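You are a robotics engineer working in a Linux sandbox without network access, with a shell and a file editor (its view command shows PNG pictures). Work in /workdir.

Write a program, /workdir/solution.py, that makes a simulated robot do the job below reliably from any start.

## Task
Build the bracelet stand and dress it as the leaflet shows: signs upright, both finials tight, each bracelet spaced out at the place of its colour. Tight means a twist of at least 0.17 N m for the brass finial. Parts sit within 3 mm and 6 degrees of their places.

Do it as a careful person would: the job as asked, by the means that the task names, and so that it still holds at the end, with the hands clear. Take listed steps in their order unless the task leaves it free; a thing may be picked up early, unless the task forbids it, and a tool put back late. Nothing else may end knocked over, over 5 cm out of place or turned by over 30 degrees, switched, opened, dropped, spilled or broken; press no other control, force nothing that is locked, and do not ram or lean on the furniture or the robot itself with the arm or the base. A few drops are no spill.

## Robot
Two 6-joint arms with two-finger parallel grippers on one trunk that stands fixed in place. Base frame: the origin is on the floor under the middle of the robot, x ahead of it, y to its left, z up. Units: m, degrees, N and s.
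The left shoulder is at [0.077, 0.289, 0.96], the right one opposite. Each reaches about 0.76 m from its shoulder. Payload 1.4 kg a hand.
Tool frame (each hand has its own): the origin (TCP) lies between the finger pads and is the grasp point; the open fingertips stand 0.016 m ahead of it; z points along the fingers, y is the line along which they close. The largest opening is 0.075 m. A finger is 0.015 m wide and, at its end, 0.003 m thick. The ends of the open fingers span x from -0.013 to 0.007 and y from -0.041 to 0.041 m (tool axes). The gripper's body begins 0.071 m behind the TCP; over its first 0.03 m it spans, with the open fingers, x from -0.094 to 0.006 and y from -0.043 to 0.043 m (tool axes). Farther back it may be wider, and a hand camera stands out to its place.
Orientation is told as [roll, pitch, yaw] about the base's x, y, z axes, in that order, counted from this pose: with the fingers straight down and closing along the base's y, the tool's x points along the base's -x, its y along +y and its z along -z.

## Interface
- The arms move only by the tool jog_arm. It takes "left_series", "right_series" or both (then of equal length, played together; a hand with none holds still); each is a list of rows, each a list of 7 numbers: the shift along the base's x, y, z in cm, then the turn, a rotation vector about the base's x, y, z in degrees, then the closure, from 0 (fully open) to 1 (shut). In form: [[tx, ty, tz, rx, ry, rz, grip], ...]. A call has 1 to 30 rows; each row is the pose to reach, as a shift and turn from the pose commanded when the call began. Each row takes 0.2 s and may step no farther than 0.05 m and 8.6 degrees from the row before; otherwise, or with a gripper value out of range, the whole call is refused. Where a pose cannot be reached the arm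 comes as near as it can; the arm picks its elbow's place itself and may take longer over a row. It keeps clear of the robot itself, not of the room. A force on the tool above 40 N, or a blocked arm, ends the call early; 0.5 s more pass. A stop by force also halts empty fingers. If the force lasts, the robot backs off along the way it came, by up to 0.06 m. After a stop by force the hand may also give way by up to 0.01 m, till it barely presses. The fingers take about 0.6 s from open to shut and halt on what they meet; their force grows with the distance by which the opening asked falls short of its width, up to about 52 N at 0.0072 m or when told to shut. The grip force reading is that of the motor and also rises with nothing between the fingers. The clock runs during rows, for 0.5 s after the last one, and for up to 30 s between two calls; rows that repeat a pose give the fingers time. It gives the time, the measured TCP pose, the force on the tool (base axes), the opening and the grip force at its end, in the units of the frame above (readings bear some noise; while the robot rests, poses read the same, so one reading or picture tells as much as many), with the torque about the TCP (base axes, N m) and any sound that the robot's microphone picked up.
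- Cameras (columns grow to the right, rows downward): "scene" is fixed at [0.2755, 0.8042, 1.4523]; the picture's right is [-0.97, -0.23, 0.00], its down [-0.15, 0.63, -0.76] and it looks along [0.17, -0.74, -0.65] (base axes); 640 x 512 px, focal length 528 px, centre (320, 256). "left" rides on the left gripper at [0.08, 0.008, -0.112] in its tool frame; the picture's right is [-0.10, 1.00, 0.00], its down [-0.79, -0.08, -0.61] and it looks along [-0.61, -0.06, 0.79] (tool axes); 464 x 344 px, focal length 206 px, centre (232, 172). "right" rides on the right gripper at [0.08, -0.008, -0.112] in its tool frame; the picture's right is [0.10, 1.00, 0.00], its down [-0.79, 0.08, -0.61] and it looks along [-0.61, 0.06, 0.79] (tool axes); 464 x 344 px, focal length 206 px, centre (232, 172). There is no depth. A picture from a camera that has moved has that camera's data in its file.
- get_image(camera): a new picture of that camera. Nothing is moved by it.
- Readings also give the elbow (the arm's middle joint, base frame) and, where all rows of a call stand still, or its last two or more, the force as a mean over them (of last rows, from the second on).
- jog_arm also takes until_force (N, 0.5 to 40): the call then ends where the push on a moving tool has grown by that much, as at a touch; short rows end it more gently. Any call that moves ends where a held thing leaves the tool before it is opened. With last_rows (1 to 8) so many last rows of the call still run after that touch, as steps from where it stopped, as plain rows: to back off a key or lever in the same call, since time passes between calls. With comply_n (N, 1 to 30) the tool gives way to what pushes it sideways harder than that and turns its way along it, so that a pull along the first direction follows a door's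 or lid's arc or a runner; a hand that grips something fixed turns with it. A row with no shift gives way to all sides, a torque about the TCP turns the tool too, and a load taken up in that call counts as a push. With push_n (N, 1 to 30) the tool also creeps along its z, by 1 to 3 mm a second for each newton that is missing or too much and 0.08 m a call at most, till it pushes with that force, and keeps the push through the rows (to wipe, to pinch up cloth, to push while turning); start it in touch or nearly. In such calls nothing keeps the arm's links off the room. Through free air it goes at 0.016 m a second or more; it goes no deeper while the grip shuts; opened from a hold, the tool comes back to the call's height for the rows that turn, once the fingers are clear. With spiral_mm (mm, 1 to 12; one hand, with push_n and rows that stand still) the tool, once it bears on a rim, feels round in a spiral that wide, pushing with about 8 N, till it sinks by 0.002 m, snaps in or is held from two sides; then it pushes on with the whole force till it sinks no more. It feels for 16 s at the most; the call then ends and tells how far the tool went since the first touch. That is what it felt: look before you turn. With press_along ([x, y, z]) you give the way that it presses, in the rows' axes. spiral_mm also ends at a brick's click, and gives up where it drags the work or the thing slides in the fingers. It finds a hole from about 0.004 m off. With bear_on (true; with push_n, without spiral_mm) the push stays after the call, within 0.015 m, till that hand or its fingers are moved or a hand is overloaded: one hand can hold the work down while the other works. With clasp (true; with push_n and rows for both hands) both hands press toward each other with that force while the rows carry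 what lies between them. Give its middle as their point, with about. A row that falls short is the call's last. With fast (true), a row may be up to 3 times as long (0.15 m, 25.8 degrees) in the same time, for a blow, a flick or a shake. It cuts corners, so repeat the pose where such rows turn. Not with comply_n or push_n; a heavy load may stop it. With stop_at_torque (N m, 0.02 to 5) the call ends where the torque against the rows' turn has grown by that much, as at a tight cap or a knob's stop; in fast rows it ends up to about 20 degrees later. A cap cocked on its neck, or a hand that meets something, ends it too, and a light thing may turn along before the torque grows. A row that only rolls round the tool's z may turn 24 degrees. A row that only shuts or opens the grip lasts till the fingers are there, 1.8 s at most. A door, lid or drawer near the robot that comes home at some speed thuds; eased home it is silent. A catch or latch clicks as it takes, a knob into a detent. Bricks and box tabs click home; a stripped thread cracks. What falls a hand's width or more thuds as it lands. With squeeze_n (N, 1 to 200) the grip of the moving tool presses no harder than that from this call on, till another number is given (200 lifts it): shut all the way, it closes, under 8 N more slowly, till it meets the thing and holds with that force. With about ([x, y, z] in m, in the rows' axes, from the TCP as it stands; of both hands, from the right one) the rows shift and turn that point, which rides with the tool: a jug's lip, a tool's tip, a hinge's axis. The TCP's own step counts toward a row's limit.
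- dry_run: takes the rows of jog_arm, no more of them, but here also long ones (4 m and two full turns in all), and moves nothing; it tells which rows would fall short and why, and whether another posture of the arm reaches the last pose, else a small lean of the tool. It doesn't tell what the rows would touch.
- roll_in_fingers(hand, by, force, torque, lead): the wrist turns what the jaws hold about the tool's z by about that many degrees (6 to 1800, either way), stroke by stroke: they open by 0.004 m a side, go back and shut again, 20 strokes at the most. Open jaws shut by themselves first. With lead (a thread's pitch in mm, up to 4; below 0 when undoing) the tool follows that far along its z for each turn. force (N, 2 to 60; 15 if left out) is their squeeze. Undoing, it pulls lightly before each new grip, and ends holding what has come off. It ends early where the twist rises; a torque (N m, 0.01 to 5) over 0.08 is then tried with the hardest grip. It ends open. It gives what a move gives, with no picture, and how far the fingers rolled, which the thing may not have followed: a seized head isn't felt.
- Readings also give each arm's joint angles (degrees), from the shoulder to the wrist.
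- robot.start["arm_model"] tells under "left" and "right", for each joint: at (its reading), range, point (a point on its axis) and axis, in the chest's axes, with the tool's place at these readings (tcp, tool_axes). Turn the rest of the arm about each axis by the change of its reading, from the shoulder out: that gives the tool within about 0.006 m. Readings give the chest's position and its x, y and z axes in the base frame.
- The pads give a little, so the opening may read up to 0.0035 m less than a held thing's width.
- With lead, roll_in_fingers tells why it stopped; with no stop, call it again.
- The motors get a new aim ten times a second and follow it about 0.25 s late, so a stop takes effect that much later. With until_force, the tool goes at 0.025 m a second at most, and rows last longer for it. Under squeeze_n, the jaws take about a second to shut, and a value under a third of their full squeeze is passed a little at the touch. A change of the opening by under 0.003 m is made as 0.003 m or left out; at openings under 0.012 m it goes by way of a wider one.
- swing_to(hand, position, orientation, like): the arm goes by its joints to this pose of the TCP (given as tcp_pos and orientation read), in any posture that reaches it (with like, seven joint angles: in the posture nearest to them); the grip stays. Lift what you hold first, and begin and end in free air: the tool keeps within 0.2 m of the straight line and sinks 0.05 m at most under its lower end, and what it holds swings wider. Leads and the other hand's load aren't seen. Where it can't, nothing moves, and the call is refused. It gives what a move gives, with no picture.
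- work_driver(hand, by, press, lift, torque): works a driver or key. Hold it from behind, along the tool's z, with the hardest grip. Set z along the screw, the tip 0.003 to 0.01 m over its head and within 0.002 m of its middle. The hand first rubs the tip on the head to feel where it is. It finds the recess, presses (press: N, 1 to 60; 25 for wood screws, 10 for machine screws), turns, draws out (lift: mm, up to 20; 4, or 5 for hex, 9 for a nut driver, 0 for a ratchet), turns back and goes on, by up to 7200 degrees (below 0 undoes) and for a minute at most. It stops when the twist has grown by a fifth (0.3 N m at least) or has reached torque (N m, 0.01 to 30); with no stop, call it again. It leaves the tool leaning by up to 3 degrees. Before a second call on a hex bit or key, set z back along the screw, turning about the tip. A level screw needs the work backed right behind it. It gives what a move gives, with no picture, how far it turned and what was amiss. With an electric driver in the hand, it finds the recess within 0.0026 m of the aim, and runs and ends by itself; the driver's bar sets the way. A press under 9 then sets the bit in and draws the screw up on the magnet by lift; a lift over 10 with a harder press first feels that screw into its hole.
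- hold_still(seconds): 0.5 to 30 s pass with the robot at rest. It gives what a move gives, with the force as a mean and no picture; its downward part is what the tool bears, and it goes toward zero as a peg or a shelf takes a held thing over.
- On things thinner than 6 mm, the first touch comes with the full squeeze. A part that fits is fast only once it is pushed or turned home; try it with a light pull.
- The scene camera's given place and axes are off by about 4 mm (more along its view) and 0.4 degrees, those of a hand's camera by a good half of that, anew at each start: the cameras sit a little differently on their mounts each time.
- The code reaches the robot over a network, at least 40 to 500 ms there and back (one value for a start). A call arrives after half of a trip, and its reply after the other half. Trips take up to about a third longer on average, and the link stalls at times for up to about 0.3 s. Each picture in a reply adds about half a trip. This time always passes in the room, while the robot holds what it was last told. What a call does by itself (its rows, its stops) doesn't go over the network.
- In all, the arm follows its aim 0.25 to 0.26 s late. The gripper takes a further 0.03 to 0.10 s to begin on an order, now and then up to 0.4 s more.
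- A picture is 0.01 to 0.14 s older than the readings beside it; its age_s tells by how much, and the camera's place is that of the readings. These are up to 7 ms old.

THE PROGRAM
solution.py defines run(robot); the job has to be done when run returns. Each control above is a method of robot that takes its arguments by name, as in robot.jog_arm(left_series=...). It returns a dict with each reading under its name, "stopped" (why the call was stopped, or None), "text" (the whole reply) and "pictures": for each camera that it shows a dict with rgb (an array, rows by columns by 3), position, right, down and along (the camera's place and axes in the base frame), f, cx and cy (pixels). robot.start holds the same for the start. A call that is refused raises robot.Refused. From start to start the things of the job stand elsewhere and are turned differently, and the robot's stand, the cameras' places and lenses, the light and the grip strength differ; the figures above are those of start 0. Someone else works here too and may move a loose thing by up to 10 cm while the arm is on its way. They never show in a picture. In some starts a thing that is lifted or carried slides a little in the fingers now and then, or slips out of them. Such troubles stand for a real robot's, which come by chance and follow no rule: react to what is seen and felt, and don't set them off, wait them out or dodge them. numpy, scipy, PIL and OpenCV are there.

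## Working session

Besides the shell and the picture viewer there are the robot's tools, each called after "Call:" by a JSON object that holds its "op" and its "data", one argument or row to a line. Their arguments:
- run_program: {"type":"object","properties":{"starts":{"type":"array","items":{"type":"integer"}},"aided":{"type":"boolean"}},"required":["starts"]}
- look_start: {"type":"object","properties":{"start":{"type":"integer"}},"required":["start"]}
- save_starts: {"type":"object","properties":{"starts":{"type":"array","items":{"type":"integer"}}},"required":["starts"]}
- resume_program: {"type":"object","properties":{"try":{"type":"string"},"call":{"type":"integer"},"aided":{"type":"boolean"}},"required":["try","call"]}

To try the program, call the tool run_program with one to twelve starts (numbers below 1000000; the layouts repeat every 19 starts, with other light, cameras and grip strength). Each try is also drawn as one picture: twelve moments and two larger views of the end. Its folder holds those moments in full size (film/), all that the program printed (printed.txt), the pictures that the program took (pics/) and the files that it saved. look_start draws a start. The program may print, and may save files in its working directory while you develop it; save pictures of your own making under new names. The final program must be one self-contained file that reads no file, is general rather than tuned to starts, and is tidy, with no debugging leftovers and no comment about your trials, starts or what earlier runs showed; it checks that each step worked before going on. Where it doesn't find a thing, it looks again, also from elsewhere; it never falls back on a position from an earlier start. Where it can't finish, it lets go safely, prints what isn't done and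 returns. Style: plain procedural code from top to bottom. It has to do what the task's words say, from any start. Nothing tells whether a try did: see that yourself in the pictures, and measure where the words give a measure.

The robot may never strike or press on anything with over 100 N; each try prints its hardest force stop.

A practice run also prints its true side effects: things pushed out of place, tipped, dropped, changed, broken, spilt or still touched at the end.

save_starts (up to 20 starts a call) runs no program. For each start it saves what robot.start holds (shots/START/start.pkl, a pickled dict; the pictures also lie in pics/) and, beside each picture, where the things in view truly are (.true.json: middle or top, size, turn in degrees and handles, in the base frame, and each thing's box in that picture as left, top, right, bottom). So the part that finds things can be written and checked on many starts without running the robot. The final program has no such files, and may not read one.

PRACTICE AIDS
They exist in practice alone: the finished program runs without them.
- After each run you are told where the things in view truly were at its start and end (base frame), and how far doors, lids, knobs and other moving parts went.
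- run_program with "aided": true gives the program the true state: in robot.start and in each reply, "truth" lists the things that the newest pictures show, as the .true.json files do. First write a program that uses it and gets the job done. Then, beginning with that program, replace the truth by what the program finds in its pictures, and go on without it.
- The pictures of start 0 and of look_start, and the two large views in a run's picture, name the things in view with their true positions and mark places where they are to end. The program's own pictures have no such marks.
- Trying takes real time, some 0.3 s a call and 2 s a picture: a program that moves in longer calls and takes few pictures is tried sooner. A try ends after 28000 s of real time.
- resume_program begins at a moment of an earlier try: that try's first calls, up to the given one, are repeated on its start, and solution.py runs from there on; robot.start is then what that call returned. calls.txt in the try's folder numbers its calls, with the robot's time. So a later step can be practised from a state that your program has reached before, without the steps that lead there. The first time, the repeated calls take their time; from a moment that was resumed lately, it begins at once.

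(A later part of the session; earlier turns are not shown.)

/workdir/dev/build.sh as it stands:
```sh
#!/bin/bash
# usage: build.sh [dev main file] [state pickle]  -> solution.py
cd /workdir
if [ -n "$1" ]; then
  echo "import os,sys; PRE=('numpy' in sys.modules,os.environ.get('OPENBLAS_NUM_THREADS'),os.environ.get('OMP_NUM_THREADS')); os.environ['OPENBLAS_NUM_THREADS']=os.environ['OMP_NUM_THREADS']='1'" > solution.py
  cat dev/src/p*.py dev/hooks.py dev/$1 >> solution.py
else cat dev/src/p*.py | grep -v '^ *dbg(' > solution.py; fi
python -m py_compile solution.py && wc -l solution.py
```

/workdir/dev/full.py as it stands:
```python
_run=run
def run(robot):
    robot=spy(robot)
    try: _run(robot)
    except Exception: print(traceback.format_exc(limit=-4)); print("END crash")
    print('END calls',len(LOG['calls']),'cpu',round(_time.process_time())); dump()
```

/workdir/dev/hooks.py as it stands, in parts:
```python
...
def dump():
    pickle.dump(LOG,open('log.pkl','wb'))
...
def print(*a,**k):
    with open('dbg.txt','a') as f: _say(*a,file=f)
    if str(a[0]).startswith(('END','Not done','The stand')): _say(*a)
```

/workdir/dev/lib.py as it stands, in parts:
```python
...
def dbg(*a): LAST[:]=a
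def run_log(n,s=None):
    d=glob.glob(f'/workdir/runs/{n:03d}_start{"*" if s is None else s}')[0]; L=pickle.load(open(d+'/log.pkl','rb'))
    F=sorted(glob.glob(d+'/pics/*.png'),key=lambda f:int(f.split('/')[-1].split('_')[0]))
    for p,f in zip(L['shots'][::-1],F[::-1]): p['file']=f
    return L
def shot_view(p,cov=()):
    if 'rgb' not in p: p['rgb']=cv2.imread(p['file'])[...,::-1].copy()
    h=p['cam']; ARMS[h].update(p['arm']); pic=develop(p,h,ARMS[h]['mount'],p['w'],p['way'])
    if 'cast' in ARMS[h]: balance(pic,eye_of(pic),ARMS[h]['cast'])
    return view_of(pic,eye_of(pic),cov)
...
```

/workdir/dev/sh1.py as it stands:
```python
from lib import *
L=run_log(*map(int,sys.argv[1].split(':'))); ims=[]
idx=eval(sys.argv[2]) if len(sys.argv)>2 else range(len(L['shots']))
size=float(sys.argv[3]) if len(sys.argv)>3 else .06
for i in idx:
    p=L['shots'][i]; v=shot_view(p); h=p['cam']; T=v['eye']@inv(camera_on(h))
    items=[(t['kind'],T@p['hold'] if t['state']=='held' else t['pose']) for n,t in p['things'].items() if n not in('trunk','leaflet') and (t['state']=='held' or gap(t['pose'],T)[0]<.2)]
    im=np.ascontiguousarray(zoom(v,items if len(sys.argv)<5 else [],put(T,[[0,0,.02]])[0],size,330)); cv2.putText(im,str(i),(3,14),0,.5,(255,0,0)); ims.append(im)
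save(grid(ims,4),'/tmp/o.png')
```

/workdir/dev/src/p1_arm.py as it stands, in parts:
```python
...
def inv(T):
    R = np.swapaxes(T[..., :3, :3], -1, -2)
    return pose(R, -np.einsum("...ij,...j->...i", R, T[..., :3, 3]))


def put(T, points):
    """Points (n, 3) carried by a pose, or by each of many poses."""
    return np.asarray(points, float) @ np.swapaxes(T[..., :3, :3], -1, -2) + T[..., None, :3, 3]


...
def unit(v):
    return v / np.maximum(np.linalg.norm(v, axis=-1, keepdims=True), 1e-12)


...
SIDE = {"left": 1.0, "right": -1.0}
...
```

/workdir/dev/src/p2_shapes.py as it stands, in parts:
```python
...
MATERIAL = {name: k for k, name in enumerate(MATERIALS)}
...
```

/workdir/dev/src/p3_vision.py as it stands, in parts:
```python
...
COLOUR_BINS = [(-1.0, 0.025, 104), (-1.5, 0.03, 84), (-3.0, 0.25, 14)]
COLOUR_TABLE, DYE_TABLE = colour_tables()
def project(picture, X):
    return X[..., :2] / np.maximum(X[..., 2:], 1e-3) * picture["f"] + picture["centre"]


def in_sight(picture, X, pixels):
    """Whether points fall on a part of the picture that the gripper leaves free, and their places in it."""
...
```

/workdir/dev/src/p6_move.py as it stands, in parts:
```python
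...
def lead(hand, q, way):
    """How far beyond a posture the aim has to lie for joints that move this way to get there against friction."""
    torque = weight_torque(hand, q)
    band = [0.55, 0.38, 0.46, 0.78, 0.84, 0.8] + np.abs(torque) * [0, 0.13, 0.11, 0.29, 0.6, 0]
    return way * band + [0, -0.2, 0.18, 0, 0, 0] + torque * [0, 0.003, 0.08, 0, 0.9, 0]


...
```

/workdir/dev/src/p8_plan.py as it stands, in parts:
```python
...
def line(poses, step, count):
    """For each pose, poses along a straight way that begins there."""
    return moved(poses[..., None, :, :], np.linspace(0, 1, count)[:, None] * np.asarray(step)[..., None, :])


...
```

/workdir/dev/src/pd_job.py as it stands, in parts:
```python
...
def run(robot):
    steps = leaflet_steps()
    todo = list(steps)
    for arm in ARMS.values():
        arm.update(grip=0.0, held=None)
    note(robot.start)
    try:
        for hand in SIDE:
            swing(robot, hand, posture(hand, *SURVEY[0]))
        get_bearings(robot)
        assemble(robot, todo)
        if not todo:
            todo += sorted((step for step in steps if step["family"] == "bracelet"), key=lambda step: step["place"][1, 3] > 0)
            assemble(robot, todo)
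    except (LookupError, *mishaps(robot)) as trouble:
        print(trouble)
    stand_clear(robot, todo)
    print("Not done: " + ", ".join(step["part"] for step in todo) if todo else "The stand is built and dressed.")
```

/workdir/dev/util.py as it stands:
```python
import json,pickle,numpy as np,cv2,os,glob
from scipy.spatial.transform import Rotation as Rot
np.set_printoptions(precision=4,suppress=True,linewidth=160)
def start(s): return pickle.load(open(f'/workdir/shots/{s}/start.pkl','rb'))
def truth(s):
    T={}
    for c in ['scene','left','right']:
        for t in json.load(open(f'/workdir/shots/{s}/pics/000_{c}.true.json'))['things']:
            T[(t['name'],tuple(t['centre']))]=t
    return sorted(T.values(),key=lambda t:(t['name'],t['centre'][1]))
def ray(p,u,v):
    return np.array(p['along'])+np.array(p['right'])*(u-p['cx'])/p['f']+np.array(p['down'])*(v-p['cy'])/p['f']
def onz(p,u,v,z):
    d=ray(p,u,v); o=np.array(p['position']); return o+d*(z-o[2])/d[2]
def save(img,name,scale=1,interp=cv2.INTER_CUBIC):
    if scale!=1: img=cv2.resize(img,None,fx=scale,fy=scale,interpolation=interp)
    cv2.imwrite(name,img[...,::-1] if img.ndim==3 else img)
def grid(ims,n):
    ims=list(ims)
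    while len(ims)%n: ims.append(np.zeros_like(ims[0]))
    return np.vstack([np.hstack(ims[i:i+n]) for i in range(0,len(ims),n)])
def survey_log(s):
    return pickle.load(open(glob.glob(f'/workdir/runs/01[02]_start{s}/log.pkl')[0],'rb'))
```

```bash
cd /workdir/dev; export OMP_NUM_THREADS=1 OPENBLAS_NUM_THREADS=1; ./build.sh full.py; python - <<'E'
from lib import *
import glob,pickle
np.set_printoptions(precision=1,suppress=True,linewidth=200)
errs=[]; low=[]
for f in sorted(glob.glob('/workdir/runs/0[56]*_start*/log.pkl')):
    L=pickle.load(open(f,'rb'))
    calls=[(i,c) for i,c in enumerate(L['calls']) if c[0]!='pic']
    worst=0;mn=200
    for k,((i,c),(j,n)) in enumerate(zip(calls,calls[1:])):
        if c[2].get('stopped') and 'left the tool' in c[2]['stopped']:
            h='left' if '(left' in c[2]['stopped'] else 'right'
            g=[cc for ii,cc in calls[:k] if cc[1].get('squeeze_n') and cc[3] and cc[3][0][6]==1][-1]
            p=[s for s in L['shots'] if s['call']<i][-1]
            print(f[14:26],i,p.get('held'),'picked',np.array(g[2][h+'_tcp_pos'])*1000,'lost',np.array(c[2][h+'_tcp_pos'])*1000,'dt %.0f'%(c[2]['time_s']-g[2]['time_s']))
        for h in SIDE:
            if n[4][h].ndim and c[4][h].ndim:
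                if n[3] is not None and len(n[3])>14 and j+1<len(L['calls']):
                    nn=calls[min(k+2,len(calls)-1)][1]
                    if np.abs(nn[4][h]-n[4][h]).max()>12:
                        q=np.delete(c[2][h+'_joint angles'],2); e=q+lead(h,q,0)-n[4][h]; errs.append((np.abs(e).max(),f[14:26],i,h,e,q))
                mn=min(mn,n[4][h][2])
    low.append((round(mn,1),f[14:26]))
print(sorted(low)[:25])
E_=np.array([e[0] for e in errs]); print(len(E_),np.percentile(E_,[50,90,99,99.5]),[(t,(E_>t).sum()) for t in (2,2.5,3,3.5,4)])
for e in sorted(errs,key=lambda e:-e[0])[:45]:
    if 'start73' not in e[1]: print(*e[1:])
E
```

```text
2832 solution.py
054_start5/l 658 finial 2 picked [ 477.6 -447.   763.1] lost [ 433.9 -270.7  887.5] dt 15
054_start9/l 160 None picked [356.9  74.3 780.8] lost [525.6 -50.6 812. ] dt 13
055_start14/ 507 None picked [473.4 -33.8 987.6] lost [482.7 -28.8 987.9] dt 6
055_start14/ 517 None picked [472.4 -33.2 985.8] lost [481.8 -29.1 987.7] dt 6
055_start14/ 527 None picked [473.7 -32.7 984.7] lost [482.  -28.7 987.6] dt 6
055_start17/ 732 None picked [480.1   0.1 976.5] lost [480.2   6.  978.7] dt 5
055_start3/l 524 None picked [373.6  62.3 888. ] lost [380.6  58.7 889.9] dt 10
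055_start5/l 533 None picked [438.   15.2 978.3] lost [434.7  22.5 984.1] dt 9
055_start5/l 543 None picked [437.1  11.1 978. ] lost [434.7  19.1 986.9] dt 6
055_start8/l 31 None picked [402.7  25.  776.7] lost [451.6 114.  783.8] dt 10
055_start8/l 60 None picked [425.3 108.3 777.7] lost [484.3 137.  786.6] dt 7
055_start8/l 83 None picked [526.5  -5.4 785.3] lost [498.3 -19.3 788.2] dt 3
055_start8/l 130 None picked [461.6 149.  778.8] lost [476.9 132.8 787. ] dt 9
057_start0/l 249 bar 1 picked [ 500.2 -271.9  774.2] lost [ 506.3 -201.8  853.6] dt 7
057_start11/ 490 None picked [346.4   9.9 887.5] lost [353.1  13.1 902.1] dt 10
057_start6/l 508 None picked [333.6  43.6 886.2] lost [341.3  43.5 887.3] dt 6
058_start24/ 722 None picked [435.1  14.4 976.5] lost [433.3  23.6 981.6] dt 8
058_start33/ 665 None picked [474.5 -33.2 987.1] lost [481.2 -28.  988.8] dt 5
058_start33/ 679 None picked [474.2 -32.1 987.9] lost [479.2 -25.6 990.7] dt 3
061_start69/ 155 None picked [441.5 192.2 783.6] lost [383.  136.8 783.9] dt 12
062_start57/ 465 None picked [ 726.1 -312.5  761.8] lost [ 726.7 -315.5  805.1] dt 2
062_start65/ 192 None picked [524.3 -17.4 781.7] lost [453.1 -14.  786.1] dt 10
062_start68/ 615 None picked [347.6  12.4 887.3] lost [353.8  16.1 902.7] dt 6
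062_start74/ 302 None picked [380.8   0.7 888.3] lost [658.3 163.2 808.8] dt 50
[(np.float64(21.6), '062_start73/'), (np.float64(24.2), '055_start8/l'), (np.float64(25.2), '061_start63/'), (np.float64(25.3), '051_start1/l'), (np.float64(25.5), '061_start60/'), (np.float64(26.2), '061_start69/'), (np.float64(26.7), '055_start3/l'), (np.float64(26.9), '057_start8/l'), (np.float64(27.5), '055_start1/l'), (np.float64(28.5), '055_start17/'), (np.float64(28.9), '057_start16/'), (np.float64(28.9), '062_start65/'), (np.float64(29.5), '055_start12/'), (np.float64(29.9), '059_start44/'), (np.float64(30.5), '057_start18/'), (np.float64(30.7), '054_start12/'), (np.float64(31.2), '062_start57/'), (np.float64(31.4), '057_start0/l'), (np.float64(31.5), '062_start68/'), (np.float64(32.0), '059_start32/'), (np.float64(32.1), '058_start32/'), (np.float64(32.3), '054_start6/l'), (np.float64(32.7), '055_start9/l'), (np.float64(33.0), '055_start2/l'), (np.float64(33.3), '057_start4/l')]
11542 [0.4 1.7 2.6 5.9] [(2, np.int64(576)), (2.5, np.int64(132)), (3, np.int64(97)), (3.5, np.int64(92)), (4, np.int64(83))]
054_start12/ 183 right [  1.4  -2.4  -2.4 -10.   -5.9   4.5] [34.3 38.7 98.9 34.5 99.8 29.2]
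054_start3/l 198 left [ -1.1  -2.8  -2.1 -10.    4.3   2.7] [13.2 45.8 86.6 41.  92.   6.3]
058_start32/ 147 left [ 0.  -0.1  1.5  8.9  0.4 -0. ] [ 22.4  56.9  65.8  48.5  78.5 -53.8]
055_start13/ 12 left [ 0.  -0.4  2.5  8.3  0.2 -0.1] [ 22.3  55.9  67.7  47.3  77.9 -54.1]
054_start6/l 183 left [-2.4 -1.6 -1.8 -5.8  8.3  0.2] [21.5 53.6 71.8 45.9 91.  12.7]
054_start5/l 156 right [-0.5 -0.6  0.1  0.7  0.7  6.9] [ 37.1  56.4  65.6  43.2  81.1 -37.7]
055_start8/l 173 right [ 0.1  4.1 -6.6  2.5 -0.1 -0.1] [11.1 74.7 17.8 70.4 92.8 12.5]
062_start58/ 206 right [-1.4 -1.2 -1.2 -6.5  2.6 -0.5] [ 27.   51.3  79.6  29.1  64.8 -49.8]
```

```bash
cd /workdir/runs/062_start58; grep -v "^  hung\|^  base\|^  mate\|^  hold\|^     \.\.\|^  ways\|^  catch\|^  seen\|turn" dbg.txt | awk 'NR<25 || /white/ || f {print} /step white/{f=1}' | cut -c1-190 | head -70; cd /workdir/dev; export OMP_NUM_THREADS=1 OPENBLAS_NUM_THREADS=1; cat cmpw.py | head -30; python cmpw.py 062 2>&1 | cut -c1-300; cat replay2.py
```

```text
  follow bracelet upright [0.181 0.507 0.776] 3
  follow bracelet upright [0.206 0.169 0.775] 3
  follow bracelet lying [0.167 0.478 0.750] 3
  follow None None [0.204 0.072 0.760] 3
  follow None None [0.204 0.212 0.760] 3
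  follow None None [0.240 0.036 0.760] 3
@ 0 step black sign call 182 shot 80 cpu 93
@ 1 face call 182 shot 80 cpu 94
  slide [0.5 -0.0 170.0] [0.370 0.000 0.000] {'purple bracelet': 67, 'teal bracelet': 2}
  park purple bracelet left 12 lying [0.426 0.525]
  take purple bracelet ('left', 12) [0.291 -0.053 0.750] tool z [-0.001 0.000 -1.000]
  at [-0.8 0.9 -0.5 0.6 0.3 -0.2]
  width 0.0654 0.065
  down [-2.6 0.3 0.7 -0.0 0.4 0.1]
  at [-0.7 -0.8 -3.2 -0.2 0.3 -0.1] right 0.0635 77 94
  width 0.0633 0.0635
  lag [-0.4 -0.1 -1.2 0.0 0.2 -0.4]
  lag [4.1 -4.3 -1.7 -0.5 -0.5 0.3]
  lag [-0.8 -2.1 -1.5 -0.7 -0.4 1.6]
  lag [-2.5 -0.3 -1.4 -0.6 -0.2 1.5]
  lag [-2.4 -0.3 -1.1 -0.4 0.1 1.0]
  lag [-1.8 2.3 -1.3 -0.4 0.2 1.3]
  lag [-2.3 4.7 -1.6 -0.1 0.4 1.7]
@ 2 face call 217 shot 86 cpu 101
@ 41 step white bracelet call 933 shot 212 cpu 185
  take white bracelet ('right', 11) [0.256 -0.185 0.750] tool z [-0.468 0.176 -0.866]
  at [-0.2 -2.4 1.0 -0.4 1.0 -0.3]
  width 0.0666 0.065
@ 42 hover white bracelet call 947 shot 215 cpu 187
  mouth [2.4 6.3 0.4 0.2 0.2 -0.1]
  CHECK white bracelet [-2.1 0.3 -0.1] 2.157 0.1681
  CHECK white bracelet [-2.9 -0.1 0.0] 0.2874 0.2248
  CHECK white bracelet [-3.7 -0.1 0.0] 0.6925 0.3695
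  take white bracelet ('right', 4) [0.439 -0.051 0.918] tool z [0.247 0.183 -0.951]
@ 43 step white bracelet call 982 shot 226 cpu 190
  stayed white bracelet [-0.7 0.1 0.2 0.0 0.0 0.8] 0.1526
     fits caught 0.32 leaning 0.31 leaning 0.29 leaning 0.24
  candidate white bracelet 0.3558 caught [0.442 -0.069 0.919] -> 0.3228 caught [0.441 -0.070 0.918]
     fits leaning 0.35 leaning 0.32 lying 0.29 upright 0.28
  candidate white bracelet 0.3019 upright [0.315 -0.051 0.802] -> 0.2901 lying [0.322 -0.064 0.778]
     fits leaning 0.33 leaning 0.32 leaning 0.30 lying 0.26
  candidate white bracelet 0.2244 upright [0.312 -0.035 0.804] -> -0.6489 leaning [0.313 -0.074 0.787]
     fits leaning 0.35 leaning 0.35 leaning 0.33 lying 0.31
  candidate white bracelet 0.3157 lying [0.228 0.046 0.750] -> 0.3104 lying [0.228 0.048 0.750]
     fits leaning 0.27 leaning 0.23 leaning 0.22 lying 0.19
  candidate white bracelet 0.273 upright [0.187 0.516 0.773] -> 0.1186 upright [0.189 0.502 0.775]
     fits leaning 0.37 leaning 0.34 leaning 0.32 upright 0.32
  candidate white bracelet 0.2701 upright [0.215 0.099 0.772] -> 0.3176 upright [0.202 0.096 0.775]
     fits leaning 0.32 leaning 0.31 upright 0.27 leaning 0.27
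  candidate white bracelet 0.3 leaning [0.204 0.196 0.760] -> 0.2679 upright [0.208 0.175 0.777]
     fits leaning 0.30 leaning 0.30 leaning 0.28 lying 0.26
  candidate white bracelet 0.3 leaning [0.204 0.144 0.760] -> 0.2627 lying [0.223 0.122 0.750]
     fits leaning 0.29 leaning 0.28 leaning 0.26 upright 0.21
  candidate white bracelet 0.3 leaning [0.220 0.244 0.760] -> 0.2107 upright [0.205 0.227 0.774]
the white bracelet is nowhere to be seen
Not done: white bracelet, red bracelet, blue bracelet, green bracelet
END calls 1109 cpu 221
"""cmpw.py RUN: compare the first mark's world with the stored one of the same layout"""
from lib import *
Ws=pickle.load(open('worlds.pkl','rb'))
for d in sorted(glob.glob('/workdir/runs/%03d_start*'%int(sys.argv[1]))):
    s=int(d.split('start')[1]); L=pickle.load(open(d+'/log.pkl','rb')); txt=open(d+'/dbg.txt').read().split('\n')
    if not L['marks']: print(s,'NO WORLD',txt[-4:]); continue
    M=L['marks'][0][2]['things']; W=Ws[s%19][2]['things']; D=M['base']['pose']@inv(W['base']['pose']); o=[]
    for n,t in M.items():
        if n in('trunk','base'): continue
        c=[w for m,w in W.items() if (m==n if 'bracelet' in n or 'sign' in n else w['kind']==t['kind'])]
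        e,w=min(((np.linalg.norm((t['pose']-D@w['pose'])[:2,3])*1000,w) for w in c),key=lambda e:e[0])
        per=RESTS[t['kind']][t['rest']][1] if t['kind'] in RESTS else 180
        a=abs(wrap(yaw_of(t['pose']@inv(D@w['pose'])),per)) if per>1 else 0
        if e>(40 if n=='leaflet' else 5) or a>7 or w['rest']!=t['rest']: o.append('%s %.0fmm %.0f°%s'%(n,e,a,'' if w['rest']==t['rest'] else ' REST'))
    low=[l[4:] for l in txt if l.startswith('ACC') and float(l.split()[-3])-float(l.split()[-1])<.04]
    print(s,s%19,'shots',len([p for p in L['shots'] if p['call']<L['marks'][0][1]]),'base',off(M['base']['pose'],W['base']['pose'])[[0,1,5]].round(1),o,'follow',sum('follow' in l for l in txt),low,[l for l in txt if 'camera' in l or 'agree' in l or 'not found' in l])
57 0 shots 62 base [-1.1  0.3  0. ] [] follow 0 [] []
58 1 shots 80 base [0.6 0.6 0. ] [] follow 6 [] []
65 8 shots 62 base [ 0.3  0.3 -0.1] [] follow 0 [] []
68 11 shots 62 base [-0.2  0.2 -0. ] ['teal bracelet 5mm 4°'] follow 0 [] []
72 15 shots 62 base [-0.4 -0.2 -0.1] [] follow 0 [] []
73 16 shots 62 base [-0.4 -1.1 -0.1] [] follow 0 [] []
74 17 shots 62 base [1.5 0.4 0. ] [] follow 0 [] []
"""replay2.py RUN STARTS : gather_all on the recorded pictures with the run's calibration"""
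exec(open('/workdir/dev/lib.py').read())
Ws=pickle.load(open('worlds.pkl','rb')); _accept=accept
def accept(kind,found,views,extra=0.):
    before=set(THINGS); r=_accept(kind,found,views,extra)
    for n in sorted(set(THINGS)-before):
        if kind!='bracelet': O.append('%s %.2f'%(n[:4],[m for m,_,T in found if T is THINGS[n]['pose']][0]))
    return r
for a in sys.argv[1:]:
    n,s=map(int,a.split(':')); L=run_log(n,s); cnt=min(62,len(L['shots'])); st=L['marks'][0][2] if L['marks'] else None
    for h in SIDE: ARMS[h].update(st['arms'][h] if st else [p for p in L['shots'] if p['cam']==h][-1]['arm'])
    P=[]
    for p in L['shots'][:cnt]:
        p=dict(p,rgb=cv2.imread(p['file'])[...,::-1].copy()); h=p['cam']; P.append(develop(p,h,ARMS[h]['mount'],p['w'],p['way'])); balance(P[-1],eye_of(P[-1]),ARMS[h]['cast'])
    O=[]; t0=time.process_time(); V=start_afresh(P,(st['things'] if st else L['shots'][-1]['things'])['base']['pose']); gather_all(V)
    W=Ws[s%19][2]['things']; D=THINGS['base']['pose']@inv(W['base']['pose']); o=[]
    for n,t in THINGS.items():
        if n in('trunk','base','unknown'): continue
        e,w=min(((np.linalg.norm((t['pose']-D@w['pose'])[:2,3])*1000,w) for w in W.values() if w['kind']==t['kind']),key=lambda e:e[0])
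        per=RESTS[t['kind']][t['rest']][1] if t['kind'] in RESTS else 180
        ang=abs(wrap(yaw_of(t['pose']@inv(D@w['pose'])),per)) if per>1 else 0
        if e>(25 if n=='leaflet' else 4) or ang>5: o.append('%s %.0fmm %.0f°'%(n,e,ang))
    print(a,'%.0fs'%(time.process_time()-t0),' '.join(O),'|',o,[n for k in STOCK for n in missing(k)],flush=True)
    if s<19 and not any(map(missing,STOCK)):
        del THINGS['unknown']; name_bracelets(V); pickle.dump({'things':THINGS,'table':TABLE,'arms':st['arms']},open(f'/tmp/neww{s}.pkl','wb'))
        print('   colours differ:',[n for n in THINGS if 'bracelet' in n and gap(THINGS[n]['pose'],D@W[n]['pose'])[0]>.02])
```

```bash
cd /workdir/dev; export OMP_NUM_THREADS=1 OPENBLAS_NUM_THREADS=1; rm -f /tmp/o.png; python sh1.py 62:58 "range(214,230)" 0.09 x; awk '/step white/{f=1} f' ../runs/062_start58/dbg.txt | head -45 | cut -c1-140; cat lib.py
```

```text
@ 41 step white bracelet call 933 shot 212 cpu 185
  take white bracelet ('right', 11) [0.256 -0.185 0.750] tool z [-0.468 0.176 -0.866]
  seen [0.1 -0.0 -0.2 0.0 0.0 -0.0] 0.4643
  seen [0.1 -0.3 -0.3 -0.0 0.0 0.0] 0.5687
  at [-0.2 -2.4 1.0 -0.4 1.0 -0.3]
  width 0.0666 0.065
  hold [0.0 0.0 -0.0 0.0 0.0 0.0] 0.5064 0.5064 0.0666
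@ 42 hover white bracelet call 947 shot 215 cpu 187
  hold [-0.0 0.0 -0.5 0.0 -0.1 -0.0] 0.653 0.561 0.0666
  base [0.5 0.4 0.8 0.1 0.0 -0.0] 0.9107 53
  mate [0.6 0.4 0.8 0.1 -0.0 0.2] 0.3692
  mouth [2.4 6.3 0.4 0.2 0.2 -0.1]
  hold [-0.0 -0.0 0.0 0.0 0.0 0.0] -0.09624 -0.09624 0.0666
  base [0.6 0.3 0.5 0.0 -0.1 0.0] 0.8846 23
  mate [0.5 1.1 0.4 0.3 -0.0 -0.1] 0.4064
  hung [3.9 -2.6 1.6 0.2 -0.2 0.0] 0
  hold [-0.0 -0.0 0.0 0.0 0.0 0.0] 0.05381 0.05381 0.0666
  base [0.2 0.4 0.5 0.1 -0.1 0.1] 0.8846 23
  mate [0.0 0.1 0.3 0.3 -0.0 -0.0] 0.3757
  hung [7.2 -4.1 3.5 0.1 -1.0 -0.6] 1.922
  hold [-0.0 -0.0 0.0 0.0 -0.0 0.0] 0.06076 0.06076 0.0666
  base [0.2 0.5 0.7 0.1 -0.0 0.0] 0.88 22
  mate [0.3 0.6 0.5 0.3 -0.0 0.2] 0.3781
  hung [7.2 -0.7 5.2 0.2 -1.2 -0.8] 4.98
  hold [-0.0 -0.0 0.0 0.0 0.0 0.0] -0.03048 -0.03048 0.0666
  base [0.6 0.1 0.3 0.0 -0.1 -0.0] 0.88 22
  mate [0.8 0.7 0.2 0.3 -0.1 0.3] 0.4443
  hung [3.9 4.7 2.2 0.2 -0.6 -0.2] 5.597
  hold [-0.0 -0.0 0.0 0.0 -0.0 -0.0] 0.05618 0.05618 0.0666
  base [1.2 0.1 0.4 0.0 -0.1 -0.1] 0.88 22
  mate [1.3 -0.1 0.3 0.3 -0.0 0.1] 0.4322
  hung [8.9 -1.6 6.1 0.4 -1.5 -0.7] 2.382
  hold [-0.0 -0.0 0.0 0.0 -0.0 0.0] -0.04299 -0.04299 0.0666
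  base [0.8 0.3 0.6 0.1 -0.1 -0.0] 0.8846 23
  mate [1.3 0.9 0.5 0.3 -0.1 0.6] 0.4575
  hung [5.1 -1.6 5.0 0.6 -0.7 -0.5] 3.72
  base [1.6 -0.7 0.3 -0.0 0.0 -0.1] 0.7385 62
  mate [1.0 -0.6 -0.0 -0.4 -0.1 0.2] 0.6903
  CHECK white bracelet [-2.1 0.3 -0.1] 2.157 0.1681
  base [0.7 -0.3 0.3 -0.0 -0.0 0.0] 0.88 22
  mate [0.3 -1.2 0.6 -0.0 0.1 0.5] 0.6613
  CHECK white bracelet [-2.9 -0.1 0.0] 0.2874 0.2248
  base [0.0 0.0 0.0 0.0 0.0 0.0] 0.4419 40
  mate [0.0 -0.5 -0.2 0.9 -0.0 0.7] 0.6177
  CHECK white bracelet [-3.7 -0.1 0.0] 0.6925 0.3695
import sys,time; sys.path.insert(0,'/workdir/dev')
from util import *
for _f in sorted(glob.glob('/workdir/dev/src/p*.py')): exec(compile(open(_f).read(),_f,'exec'))
bare=view_of
def overlay(view,items,k=2,mask=False):
    pic=view['picture']; im=cv2.resize(np.clip(pic['smooth'],0,255).astype(np.uint8),None,fx=k,fy=k,interpolation=cv2.INTER_CUBIC)
    if mask: im[cv2.resize(pic['free'].astype(np.uint8),None,fx=k,fy=k,interpolation=cv2.INTER_NEAREST)==0,0]+=60
    for kind,T in items:
        f=trace(view,kind,T,2)
        if f:
            for u in project(pic,put(inv(view['eye'])@T,f['points'])): cv2.circle(im,tuple(np.int32((u+.5)*k)),max(1,k//3),(0,255,0),-1)
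    return im[::-1,::-1]
def true_things(s):
    out=[]
    for t in truth(s):
        n=t['name']; c=np.array(t['centre']); y=t['yaw']
        if 'base' in n: out.append(('base',pose(rot([0,0,y+90]),[c[0],c[1],.768])))
        elif 'post' in n: out.append((n.split()[0]+' post',pose(rot([0,0,y+90]),[c[0],c[1],.746])))
        elif 'collar' in n: out.append(('collar',pose(rot([0,0,y]),c)))
        elif 'velvet' in n: out.append(('bar',pose(rot([0,0,y]),c)))
        elif 'bracelet' in n: out.append(('bracelet',pose(rot([0,0,y])@rot([0,t['tilt'],0]),c)))
    S=sorted([t['centre'] for t in truth(s) if 'sign' in t['name']])
    if len(S)==3: out+=[(k+' sign',pose(p=c)) for k,c in zip(('red','cream','black'),S)]
    return out
def oldcam(h,p,q,way,tau,mount):
    T=forward(h,q+p[:6]+p[17:23]*way+p[23:29]*tau+p[29:35]*np.tanh(tau/.1)); sh=pose(p=shoulder(h))
    return sh@pose(rot([p[9],p[10],0]),p[6:9]/1000)@inv(sh)@T@pose(rot(p[11:14]),p[14:17]/1000)@mount
def true_views(s):
    CAL=pickle.load(open('/tmp/cal.pkl','rb')); OUT=pickle.load(open('/tmp/sight.pkl','rb')); L,M=survey_log(s); V=[]
    for h in SIDE:
        o=OUT[s,h]; W=[]
        for x in o['S']:
            p=L[x['i']]; pic=develop(p,h,o['mount'],p['w'],p['way']); W.append(bare(pic,oldcam(h,CAL[s,h],x['q'],x['way'],x['tau'],o['mount'])))
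        t=np.vstack([table_pixels(v['picture'],v['eye']) for v in W]); t=t[t[:,2]>np.percentile(t[:,2],45)]; cast=np.median(t,0)
        for v in W: balance(v['picture'],v['eye'],cast)
        V+=W
    return V
def more_things(s):
    T=true_things(s); d=dict(T)
    T.append(('holder',pose(p=np.r_[(d['short post'][:2,3]+d['tall post'][:2,3])/2,.753]))); T.append(('rack',pose(p=np.r_[d["cream sign"][:2,3],.752])))
    return T
def crop(v,items,at,size=.09,k=6):
    X=put(inv(v['eye']),[at])[0]; u=project(v['picture'],X); r=int(size*206/X[2]); 
    if not in_sight(v['picture'],X,u)[0]: return None
    im=overlay(v,items,k)[::-1,::-1]; return cv2.resize(cv2.getRectSubPix(np.ascontiguousarray(im),(2*r*k,2*r*k),tuple((u+.5)*k)),(460,460),interpolation=cv2.INTER_AREA)[::-1,::-1]
def load_survey(s):
    L,M=survey_log(s); P=[]
    for h in SIDE:
        fit_mount(h,[develop(p,h,CAMERA_MOUNT[h],p['w'],p['way']) for p in L if p['cam']==h and p['w']>.07])
        P+=[develop(p,h,ARMS[h]['mount'],p['w'],p['way']) for p in L if p['cam']==h]
    return P
def cal_views(s):
    """views by the program's own calibration, and the pose that takes truth into that frame"""
    P=load_survey(s)
    if not os.path.exists(f'/tmp/c{s}.pkl'):
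        B=calibrate(P); pickle.dump((B,{h:dict(ARMS[h]) for h in SIDE}),open(f'/tmp/c{s}.pkl','wb'))
    B,A=pickle.load(open(f'/tmp/c{s}.pkl','rb'))
    for h in SIDE: ARMS[h].update(A[h]); fit_cast(h,[p for p in P if p['hand']==h])
    return [view_of(p,eye_of(p),[('trunk',np.eye(4))]) for p in P],B,B@inv(dict(true_things(s))['base'])
LAST=[]
def dbg(*a): LAST[:]=a
def run_log(n,s=None):
    d=glob.glob(f'/workdir/runs/{n:03d}_start{"*" if s is None else s}')[0]; L=pickle.load(open(d+'/log.pkl','rb'))
    F=sorted(glob.glob(d+'/pics/*.png'),key=lambda f:int(f.split('/')[-1].split('_')[0]))
    for p,f in zip(L['shots'][::-1],F[::-1]): p['file']=f
    return L
def shot_view(p,cov=()):
    if 'rgb' not in p: p['rgb']=cv2.imread(p['file'])[...,::-1].copy()
    h=p['cam']; ARMS[h].update(p['arm']); pic=develop(p,h,ARMS[h]['mount'],p['w'],p['way'])
    if 'cast' in ARMS[h]: balance(pic,eye_of(pic),ARMS[h]['cast'])
    return view_of(pic,eye_of(pic),cov)
def zoom(v,items,at,size=.05,px=300,gain=1):
    X=put(inv(v['eye']),[at])[0]; u=project(v['picture'],X); r=size*v['picture']['f']/X[2]; k=px/(2*r)
    M=np.array([[k,0,px/2-k*u[0]],[0,k,px/2-k*u[1]]]); im=np.clip(255*(cv2.warpAffine(v['picture']['smooth'],M,(px,px),flags=cv2.INTER_CUBIC).clip(0)*gain/255)**.8,0,255).astype(np.uint8)
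    for kind,T in items:
        f=trace(v,kind,T,2)
        if f:
            for w in project(v['picture'],put(inv(v['eye'])@T,f['points'])): cv2.circle(im,tuple(np.int32(np.round(M@[w[0],w[1],1]))),1,(0,255,0),-1)
    return im[::-1,::-1]
def load_run(n,s,count=None):
    L=run_log(n,s); P=[]
    for h in SIDE: ARMS[h].update([p for p in L['shots'] if p['cam']==h][-1]['arm'])
    for p in L['shots'][:count]:
        p=dict(p,rgb=cv2.imread(p['file'])[...,::-1].copy()); h=p['cam']; P.append(develop(p,h,ARMS[h]['mount'],p['w'],p['way'])); balance(P[-1],eye_of(P[-1]),ARMS[h]['cast'])
    return L,P
def report(s,things=None,least=0):
    things=things or THINGS; W=things['base']['pose']@inv(dict(true_things(s))['base']); o=''
    for n,t in things.items():
        c=[gap(t['pose'],W@T)[0]*1000 for k,T in more_things(s) if k==t['kind']]
        if n not in('trunk','base','unknown') and (not c or min(c)>least): o+='%s(%d,%d,%d)%s '%(n.replace('bracelet','b'),*t['pose'][:3,3]*1000,'e%.0f'%min(c) if c else '')
    print(s,o)
import copy
def world(s):
    st=copy.deepcopy(pickle.load(open('/workdir/dev/worlds.pkl','rb'))[s][2]); THINGS.clear(); THINGS.update(st['things']); TABLE[:]=st['table']
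    for h in SIDE: ARMS[h].clear(); ARMS[h].update(st['arms'][h])
COL={'teal':(0,150,150),'blue':(0,0,255),'purple':(150,0,200),'red':(255,0,0),'orange':(255,140,0),'yellow':(220,200,0),'green':(0,180,0),'white':(150,150,150)}
def draw(k=330,label=''):
    im=np.full((int(.8*k),int(1.4*k),3),255,np.uint8); f=lambda p:(int((.7-p[1])*k),int((.9-p[0])*k))
    cv2.rectangle(im,f(TABLE[0]),f(TABLE[1]),(200,200,200))
    for n,t in THINGS.items():
        for p in put(t['pose'],SHAPES[t['kind']]['edges'][:,:3]): cv2.circle(im,f(p),0,COL.get(n.split()[0],(0,0,0)),-1)
    cv2.putText(im,label,(3,14),0,.5,(0,0,0)); return im
_world=world
def world(s):
    _world(s)
    for n,t in THINGS.items():
        t['tried']=[]; t['missed']=[]
        if t['kind'] in HANDLING: set_down(t)
def off(A,B): return np.r_[(A-B)[:3,3]*1000,turn_of(A@inv(B))]
```

View /tmp/o.png

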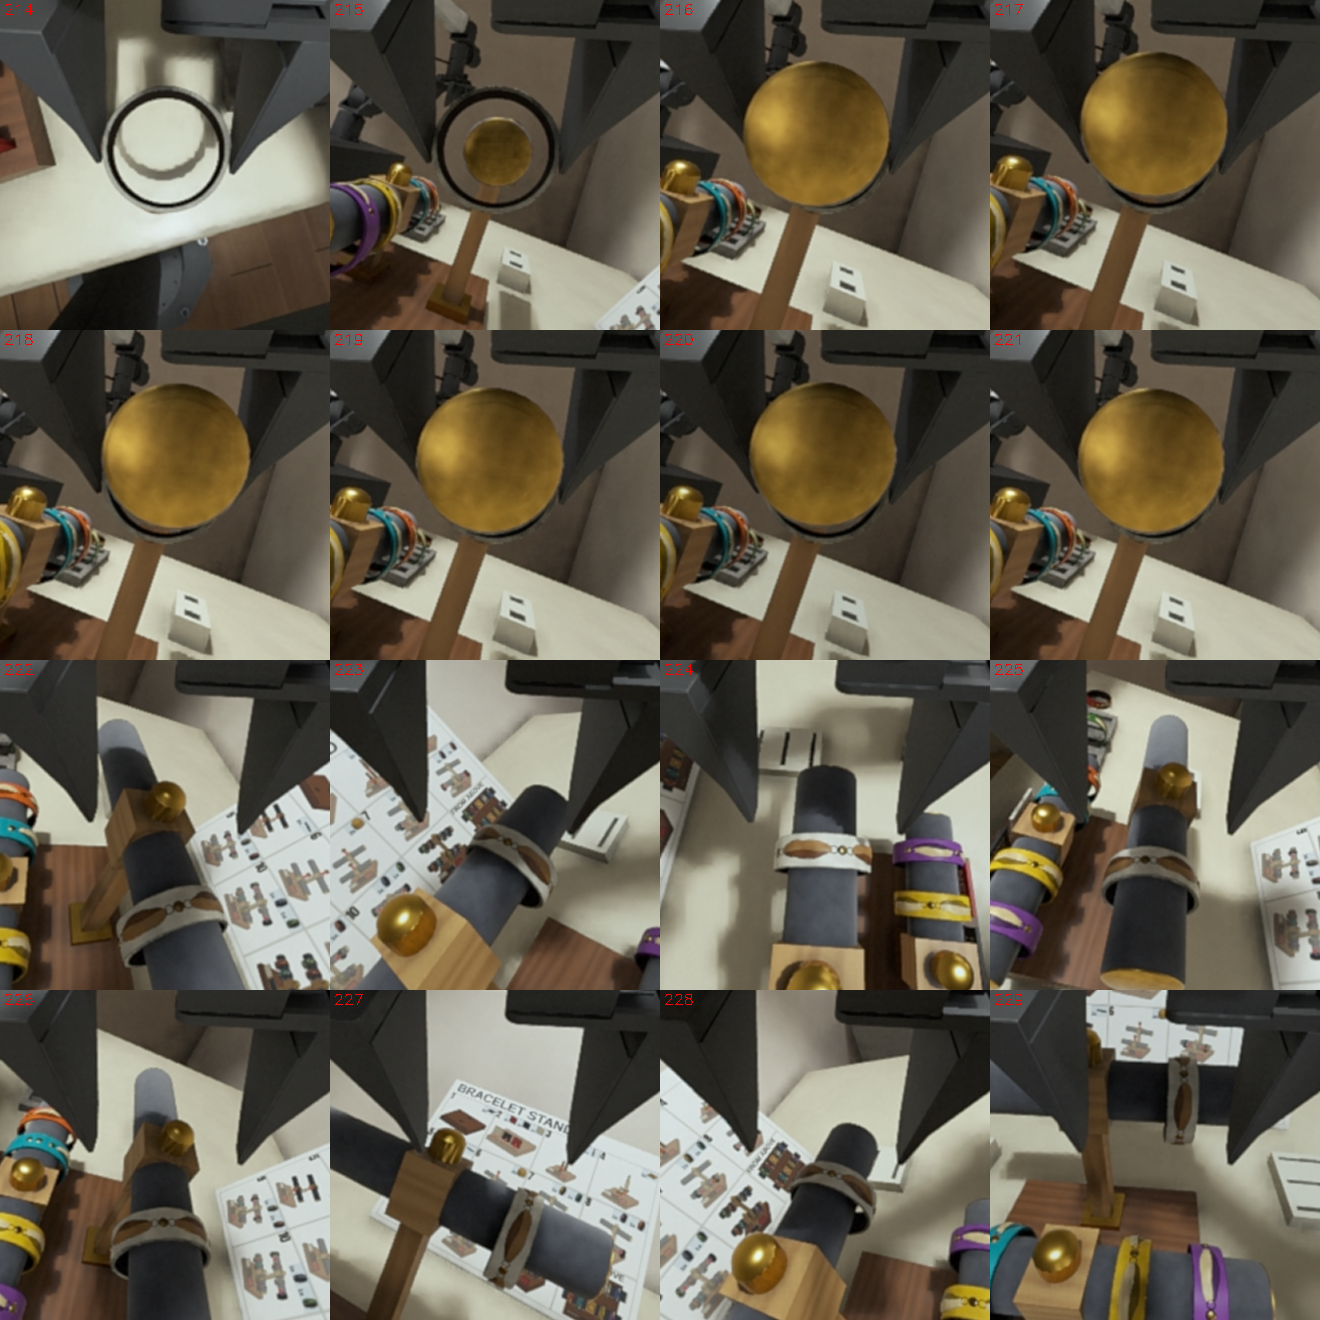

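```bash
cd /workdir/dev; export OMP_NUM_THREADS=1 OPENBLAS_NUM_THREADS=1; cp -r src /tmp/src_bak13; grep -n '"bracelet"' src/*.py | cut -c1-170; cat > ringdata.py <<'E'
from lib import *
out=[]
for d in sorted(glob.glob('/workdir/runs/05[789]_start*')+glob.glob('/workdir/runs/06[12]_start*')):
    n,s=int(d[14:17]),int(d.split('start')[1])
    if 'built and dressed' not in open(d+'/dbg.txt').read(): continue
    L=run_log(n,s)
    for i,p in list(enumerate(L['shots']))[-17:]:
        if 'things' not in p: continue
        th=p['things']
        v=shot_view(p,[(t['kind'],t['pose']) for m,t in th.items() if t['state']=='placed' or m=='base'])
        for m,t in th.items():
            if t['state']!='placed' or t['kind'] not in('bracelet','bar'): continue
            cam=inv(v['eye'])@t['pose']
            if np.linalg.norm(cam[:3,3])>.3: continue
            if t['kind']=='bar': xs=np.r_[-.115,-.11,-.0675,-.027,.027,.0675,.11,.115]; r=.022
            else: xs=np.linspace(-.007,.007,8); r=.0317
            a=np.arange(60)*np.pi/30; P=np.array([[x,r*np.cos(b),r*np.sin(b)] for x in xs for b in a]); N=unit(P*[0,1,1])
            X=put(cam,P); seen,place=in_sight(v['picture'],X,project(v['picture'],X))
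            seen&=(v['depth'][place]>X[:,2]-.006)&((unit(X)*(N@cam[:3,:3].T)).sum(1)<-.4)
            out.append((n,s,m.split()[0],v['picture']['bins'][place[seen]]))
pickle.dump(out,open('/tmp/ringbins.pkl','wb'))
E
time python ringdata.py
```

```text
src/p2_shapes.py:158:    "bracelet": shape(drum(31.7, 19.5, (0, 0, 0), 0, "laced", "black", wall=2.4)),
src/p2_shapes.py:184:    "bracelet": {"upright": (shift(z=0.035), 180), "lying": (shift(z=0.01) @ spin(y=90), 1)},
src/p3_vision.py:225:SHARES_ROOM = [{"bracelet", "tray"}, {"short post", "tall post", "holder"}, {"cream sign", "black sign", "red sign", "rack"}]
src/p3_vision.py:330:    trays = [name for name in STOCK["tray"][1] if name in THINGS and thing["kind"] == "bracelet" and thing["rest"] == "upright"]
src/p3_vision.py:366:    if (thing["kind"], thing["rest"]) == ("bracelet", "upright"):
src/p3_vision.py:433:    skin, dyes = SHAPES["bracelet"]["skin"], [np.zeros((20, len(HUES)))]
src/p7_look.py:13:         "finial": (0.5, ["finial 1", "finial 2"]), "bracelet": (0.42, [f"bracelet {k}" for k in range(8)])}
src/p7_look.py:137:    if missing("bracelet"):
src/p7_look.py:138:        accept("bracelet", find("bracelet", views, ["upright", "lying"], 12), views, 0.1)
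src/p7_look.py:141:    while missing("bracelet") and pockets:
src/p7_look.py:142:        found = try_poses("bracelet", "upright", np.array(pockets), np.zeros(len(pockets)), views, len(pockets))
src/p7_look.py:143:        if not accept("bracelet", found, views):
src/p7_look.py:188:    for kind, rest in (("bracelet", "lying"), ("finial", "upright"), ("collar", "upright"), ("bracelet", "upright")):
src/p7_look.py:239:    rings = [THINGS.pop(name) for name in STOCK["bracelet"][1]]
src/p8_plan.py:45:    "bracelet": (pinches(spin(), 0, -8, TILTS, 65) + pinches(spin(y=90), 0, -8.3, (-40, -35, -30, 0, 20, 35, 45, 50), 65),
src/p8_plan.py:51:PARKED = {"bracelet": {"lying": 0, "upright": 1}, "finial": {"upright": 0, "lying": 1},
src/p8_plan.py:139:        resting = moved(resting, middle_of(kind, resting) * [-1, -1, 0] - 0.0025 * ((kind, rest) == ("bracelet", "upright")) * UP)
src/p9_carry.py:143:    ahead = {("collar", "upright"): -0.003, ("bracelet", "lying"): 0.012}.get((thing["kind"], thing["rest"]), ((points - middle) @ way).min() - 0.014)
src/p9_carry.py:244:    for bar in [THINGS[other]["pose"] for other in built() if THINGS[other]["kind"] == "bar" and kind == "bracelet"]:
src/p9_carry.py:281:    if kind == "bracelet":
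src/pa_base.py:54:    movable = np.isin(kinds, ["bar", "collar", "finial", "bracelet"])
src/pa_base.py:173:    for name in [name for name, thing in THINGS.items() if thing["kind"] in ("bracelet", "finial", "bar") and name not in built()]:
src/pb_fit.py:115:        if step["family"] == "bracelet":
src/pd_job.py:19:    base, close = THINGS["base"]["pose"], [] if step["family"] == "bracelet" else built()
src/pd_job.py:65:    fit = {"bracelet": thread, "finial": set_on_stud}.get(step["family"], insert)
src/pd_job.py:100:        P = min(place @ HANDLING["bracelet"][2], key=lambda P: gap(P, held_pose(key[0]))[1])
src/pd_job.py:117:    slack = {"bracelet": [0.085, 0.01, 0.007], "finial": [0.009, 0.009, 0.008], "bar": [0.009, 0.009, 0.003]}
src/pd_job.py:137:    name, hung, views, fits = step["by"], step["family"] == "bracelet", [], []
src/pd_job.py:166:        return bool(step["by"]) and step["family"] != "bracelet"
src/pd_job.py:167:    if step["family"] == "bracelet" and (abs(miss_of(step, seen)[0]) > 0.0015 + 0.0003 * step["done"] or skew_of(step, seen) > 3.5):
src/pd_job.py:178:    return next((step for step in todo if step["family"] == todo[0]["family"] != "bracelet" and begun(step)), todo[0])
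src/pd_job.py:248:            todo += sorted((step for step in steps if step["family"] == "bracelet"), key=lambda step: step["place"][1, 3] > 0)
real	0m20.122s
user	0m19.834s
sys	0m0.212s
```

```bash
cd /workdir/dev; export OMP_NUM_THREADS=1 OPENBLAS_NUM_THREADS=1; rm -f /tmp/o.png; python - <<'E'
from lib import *
D=pickle.load(open('/tmp/ringbins.pkl','rb')); sh=[n for _,_,n in COLOUR_BINS]
ims=[]
for c in ['white','bar','yellow','teal','purple','orange','red','blue','green']:
    b=np.concatenate([x[3] for x in D if x[2]==c]); H=np.bincount(b,minlength=np.prod(sh)).reshape(sh)
    print(c,len(b),len({x[:2] for x in D}),'laced verdict mean %.2f'%COLOUR_TABLE[b,MATERIAL['laced']].mean(),'bright hist',(100*H.sum((0,1))/len(b)).round().astype(int))
    for lo,hi in((0,6),(6,8),(8,10),(10,14)):
        h=H[:,:,lo:hi].sum(2)/len(b); im=np.uint8(np.clip(np.log(h*3e4+1)/np.log(1500),0,1)*255).T[::-1]
        im=cv2.applyColorMap(cv2.resize(im,None,fx=3,fy=1.7,interpolation=cv2.INTER_NEAREST),cv2.COLORMAP_INFERNO)[...,::-1].copy()
        cv2.line(im,(120,0),(120,300),(0,255,0),1); cv2.line(im,(0,int(34*1.7)),(400,int(34*1.7)),(0,255,0),1); cv2.putText(im,'%s %.1f..%.1f'%(c,-3+lo/4,-3+hi/4),(3,12),0,.4,(255,255,255)); ims.append(im)
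save(grid(ims,4),'/tmp/o.png')
for c in('white','bar'):
    b=np.concatenate([x[3] for x in D if x[2]==c]); t=np.stack(np.unravel_index(b,sh),1)*[.025,.03,.25]+[-1+.0125,-1.5+.015,-3+.125]
    for lo in np.arange(-2.5,.5,.5):
        m=(t[:,2]>lo)&(t[:,2]<lo+.5)&(t[:,0]<.15)
        if m.sum()>50: print(c,lo,m.sum(),np.percentile(t[m,0],[10,50,90]).round(2),np.percentile(t[m,1],[10,50,90]).round(2))
E
```

```text
white 28333 24 laced verdict mean 0.22 bright hist [ 0  0  0  1  3  5  7 13 14 15 14 14 14  0]
bar 56568 24 laced verdict mean -0.33 bright hist [ 0  0  2  7 11 13 13 16 24 11  4  0  0  0]
yellow 27757 24 laced verdict mean 0.93 bright hist [ 0  0  0  1  3  7 11 13 15 20 19 10  1  0]
teal 33807 24 laced verdict mean 0.83 bright hist [ 0  0  0  2  7 10 12 16 18 16  9  8  1  0]
purple 23651 24 laced verdict mean 0.87 bright hist [ 0  0  0  1  5  6 10 14 17 24 11  9  2  0]
orange 31574 24 laced verdict mean 0.74 bright hist [ 0  0  0  2  6  9 14 16 16 17  9  9  1  0]
red 35073 24 laced verdict mean 0.80 bright hist [ 0  0  1  5 10 14 16 19 13  7  5  8  1  0]
blue 23922 24 laced verdict mean 0.73 bright hist [ 0  0  1  3  9 12 15 15 17 13  7  7  1  0]
green 30932 24 laced verdict mean 0.82 bright hist [ 0  0  2  7 12 14 15 15 15  8  4  7  1  0]
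white -2.5 76 [-0.01  0.06  0.11] [-0.11 -0.02  0.07]
white -2.0 361 [-0.01  0.06  0.14] [-0.14 -0.02  0.04]
white -1.5 2651 [0.01 0.06 0.11] [-0.11 -0.02  0.04]
white -1.0 5281 [-0.01  0.04  0.11] [-0.08 -0.02  0.07]
white -0.5 7364 [-0.04 -0.01  0.06] [-0.05  0.04  0.07]
white 0.0 3914 [-0.06 -0.04 -0.01] [0.07 0.07 0.1 ]
bar -2.5 4725 [-0.06 -0.01  0.04] [0.04 0.13 0.22]
bar -2.0 13244 [-0.06 -0.01  0.04] [0.07 0.13 0.22]
bar -1.5 15782 [-0.06 -0.04  0.01] [0.1  0.19 0.22]
bar -1.0 19554 [-0.06 -0.04 -0.01] [0.13 0.19 0.22]
bar -0.5 2469 [-0.06 -0.04 -0.01] [0.07 0.16 0.19]
```

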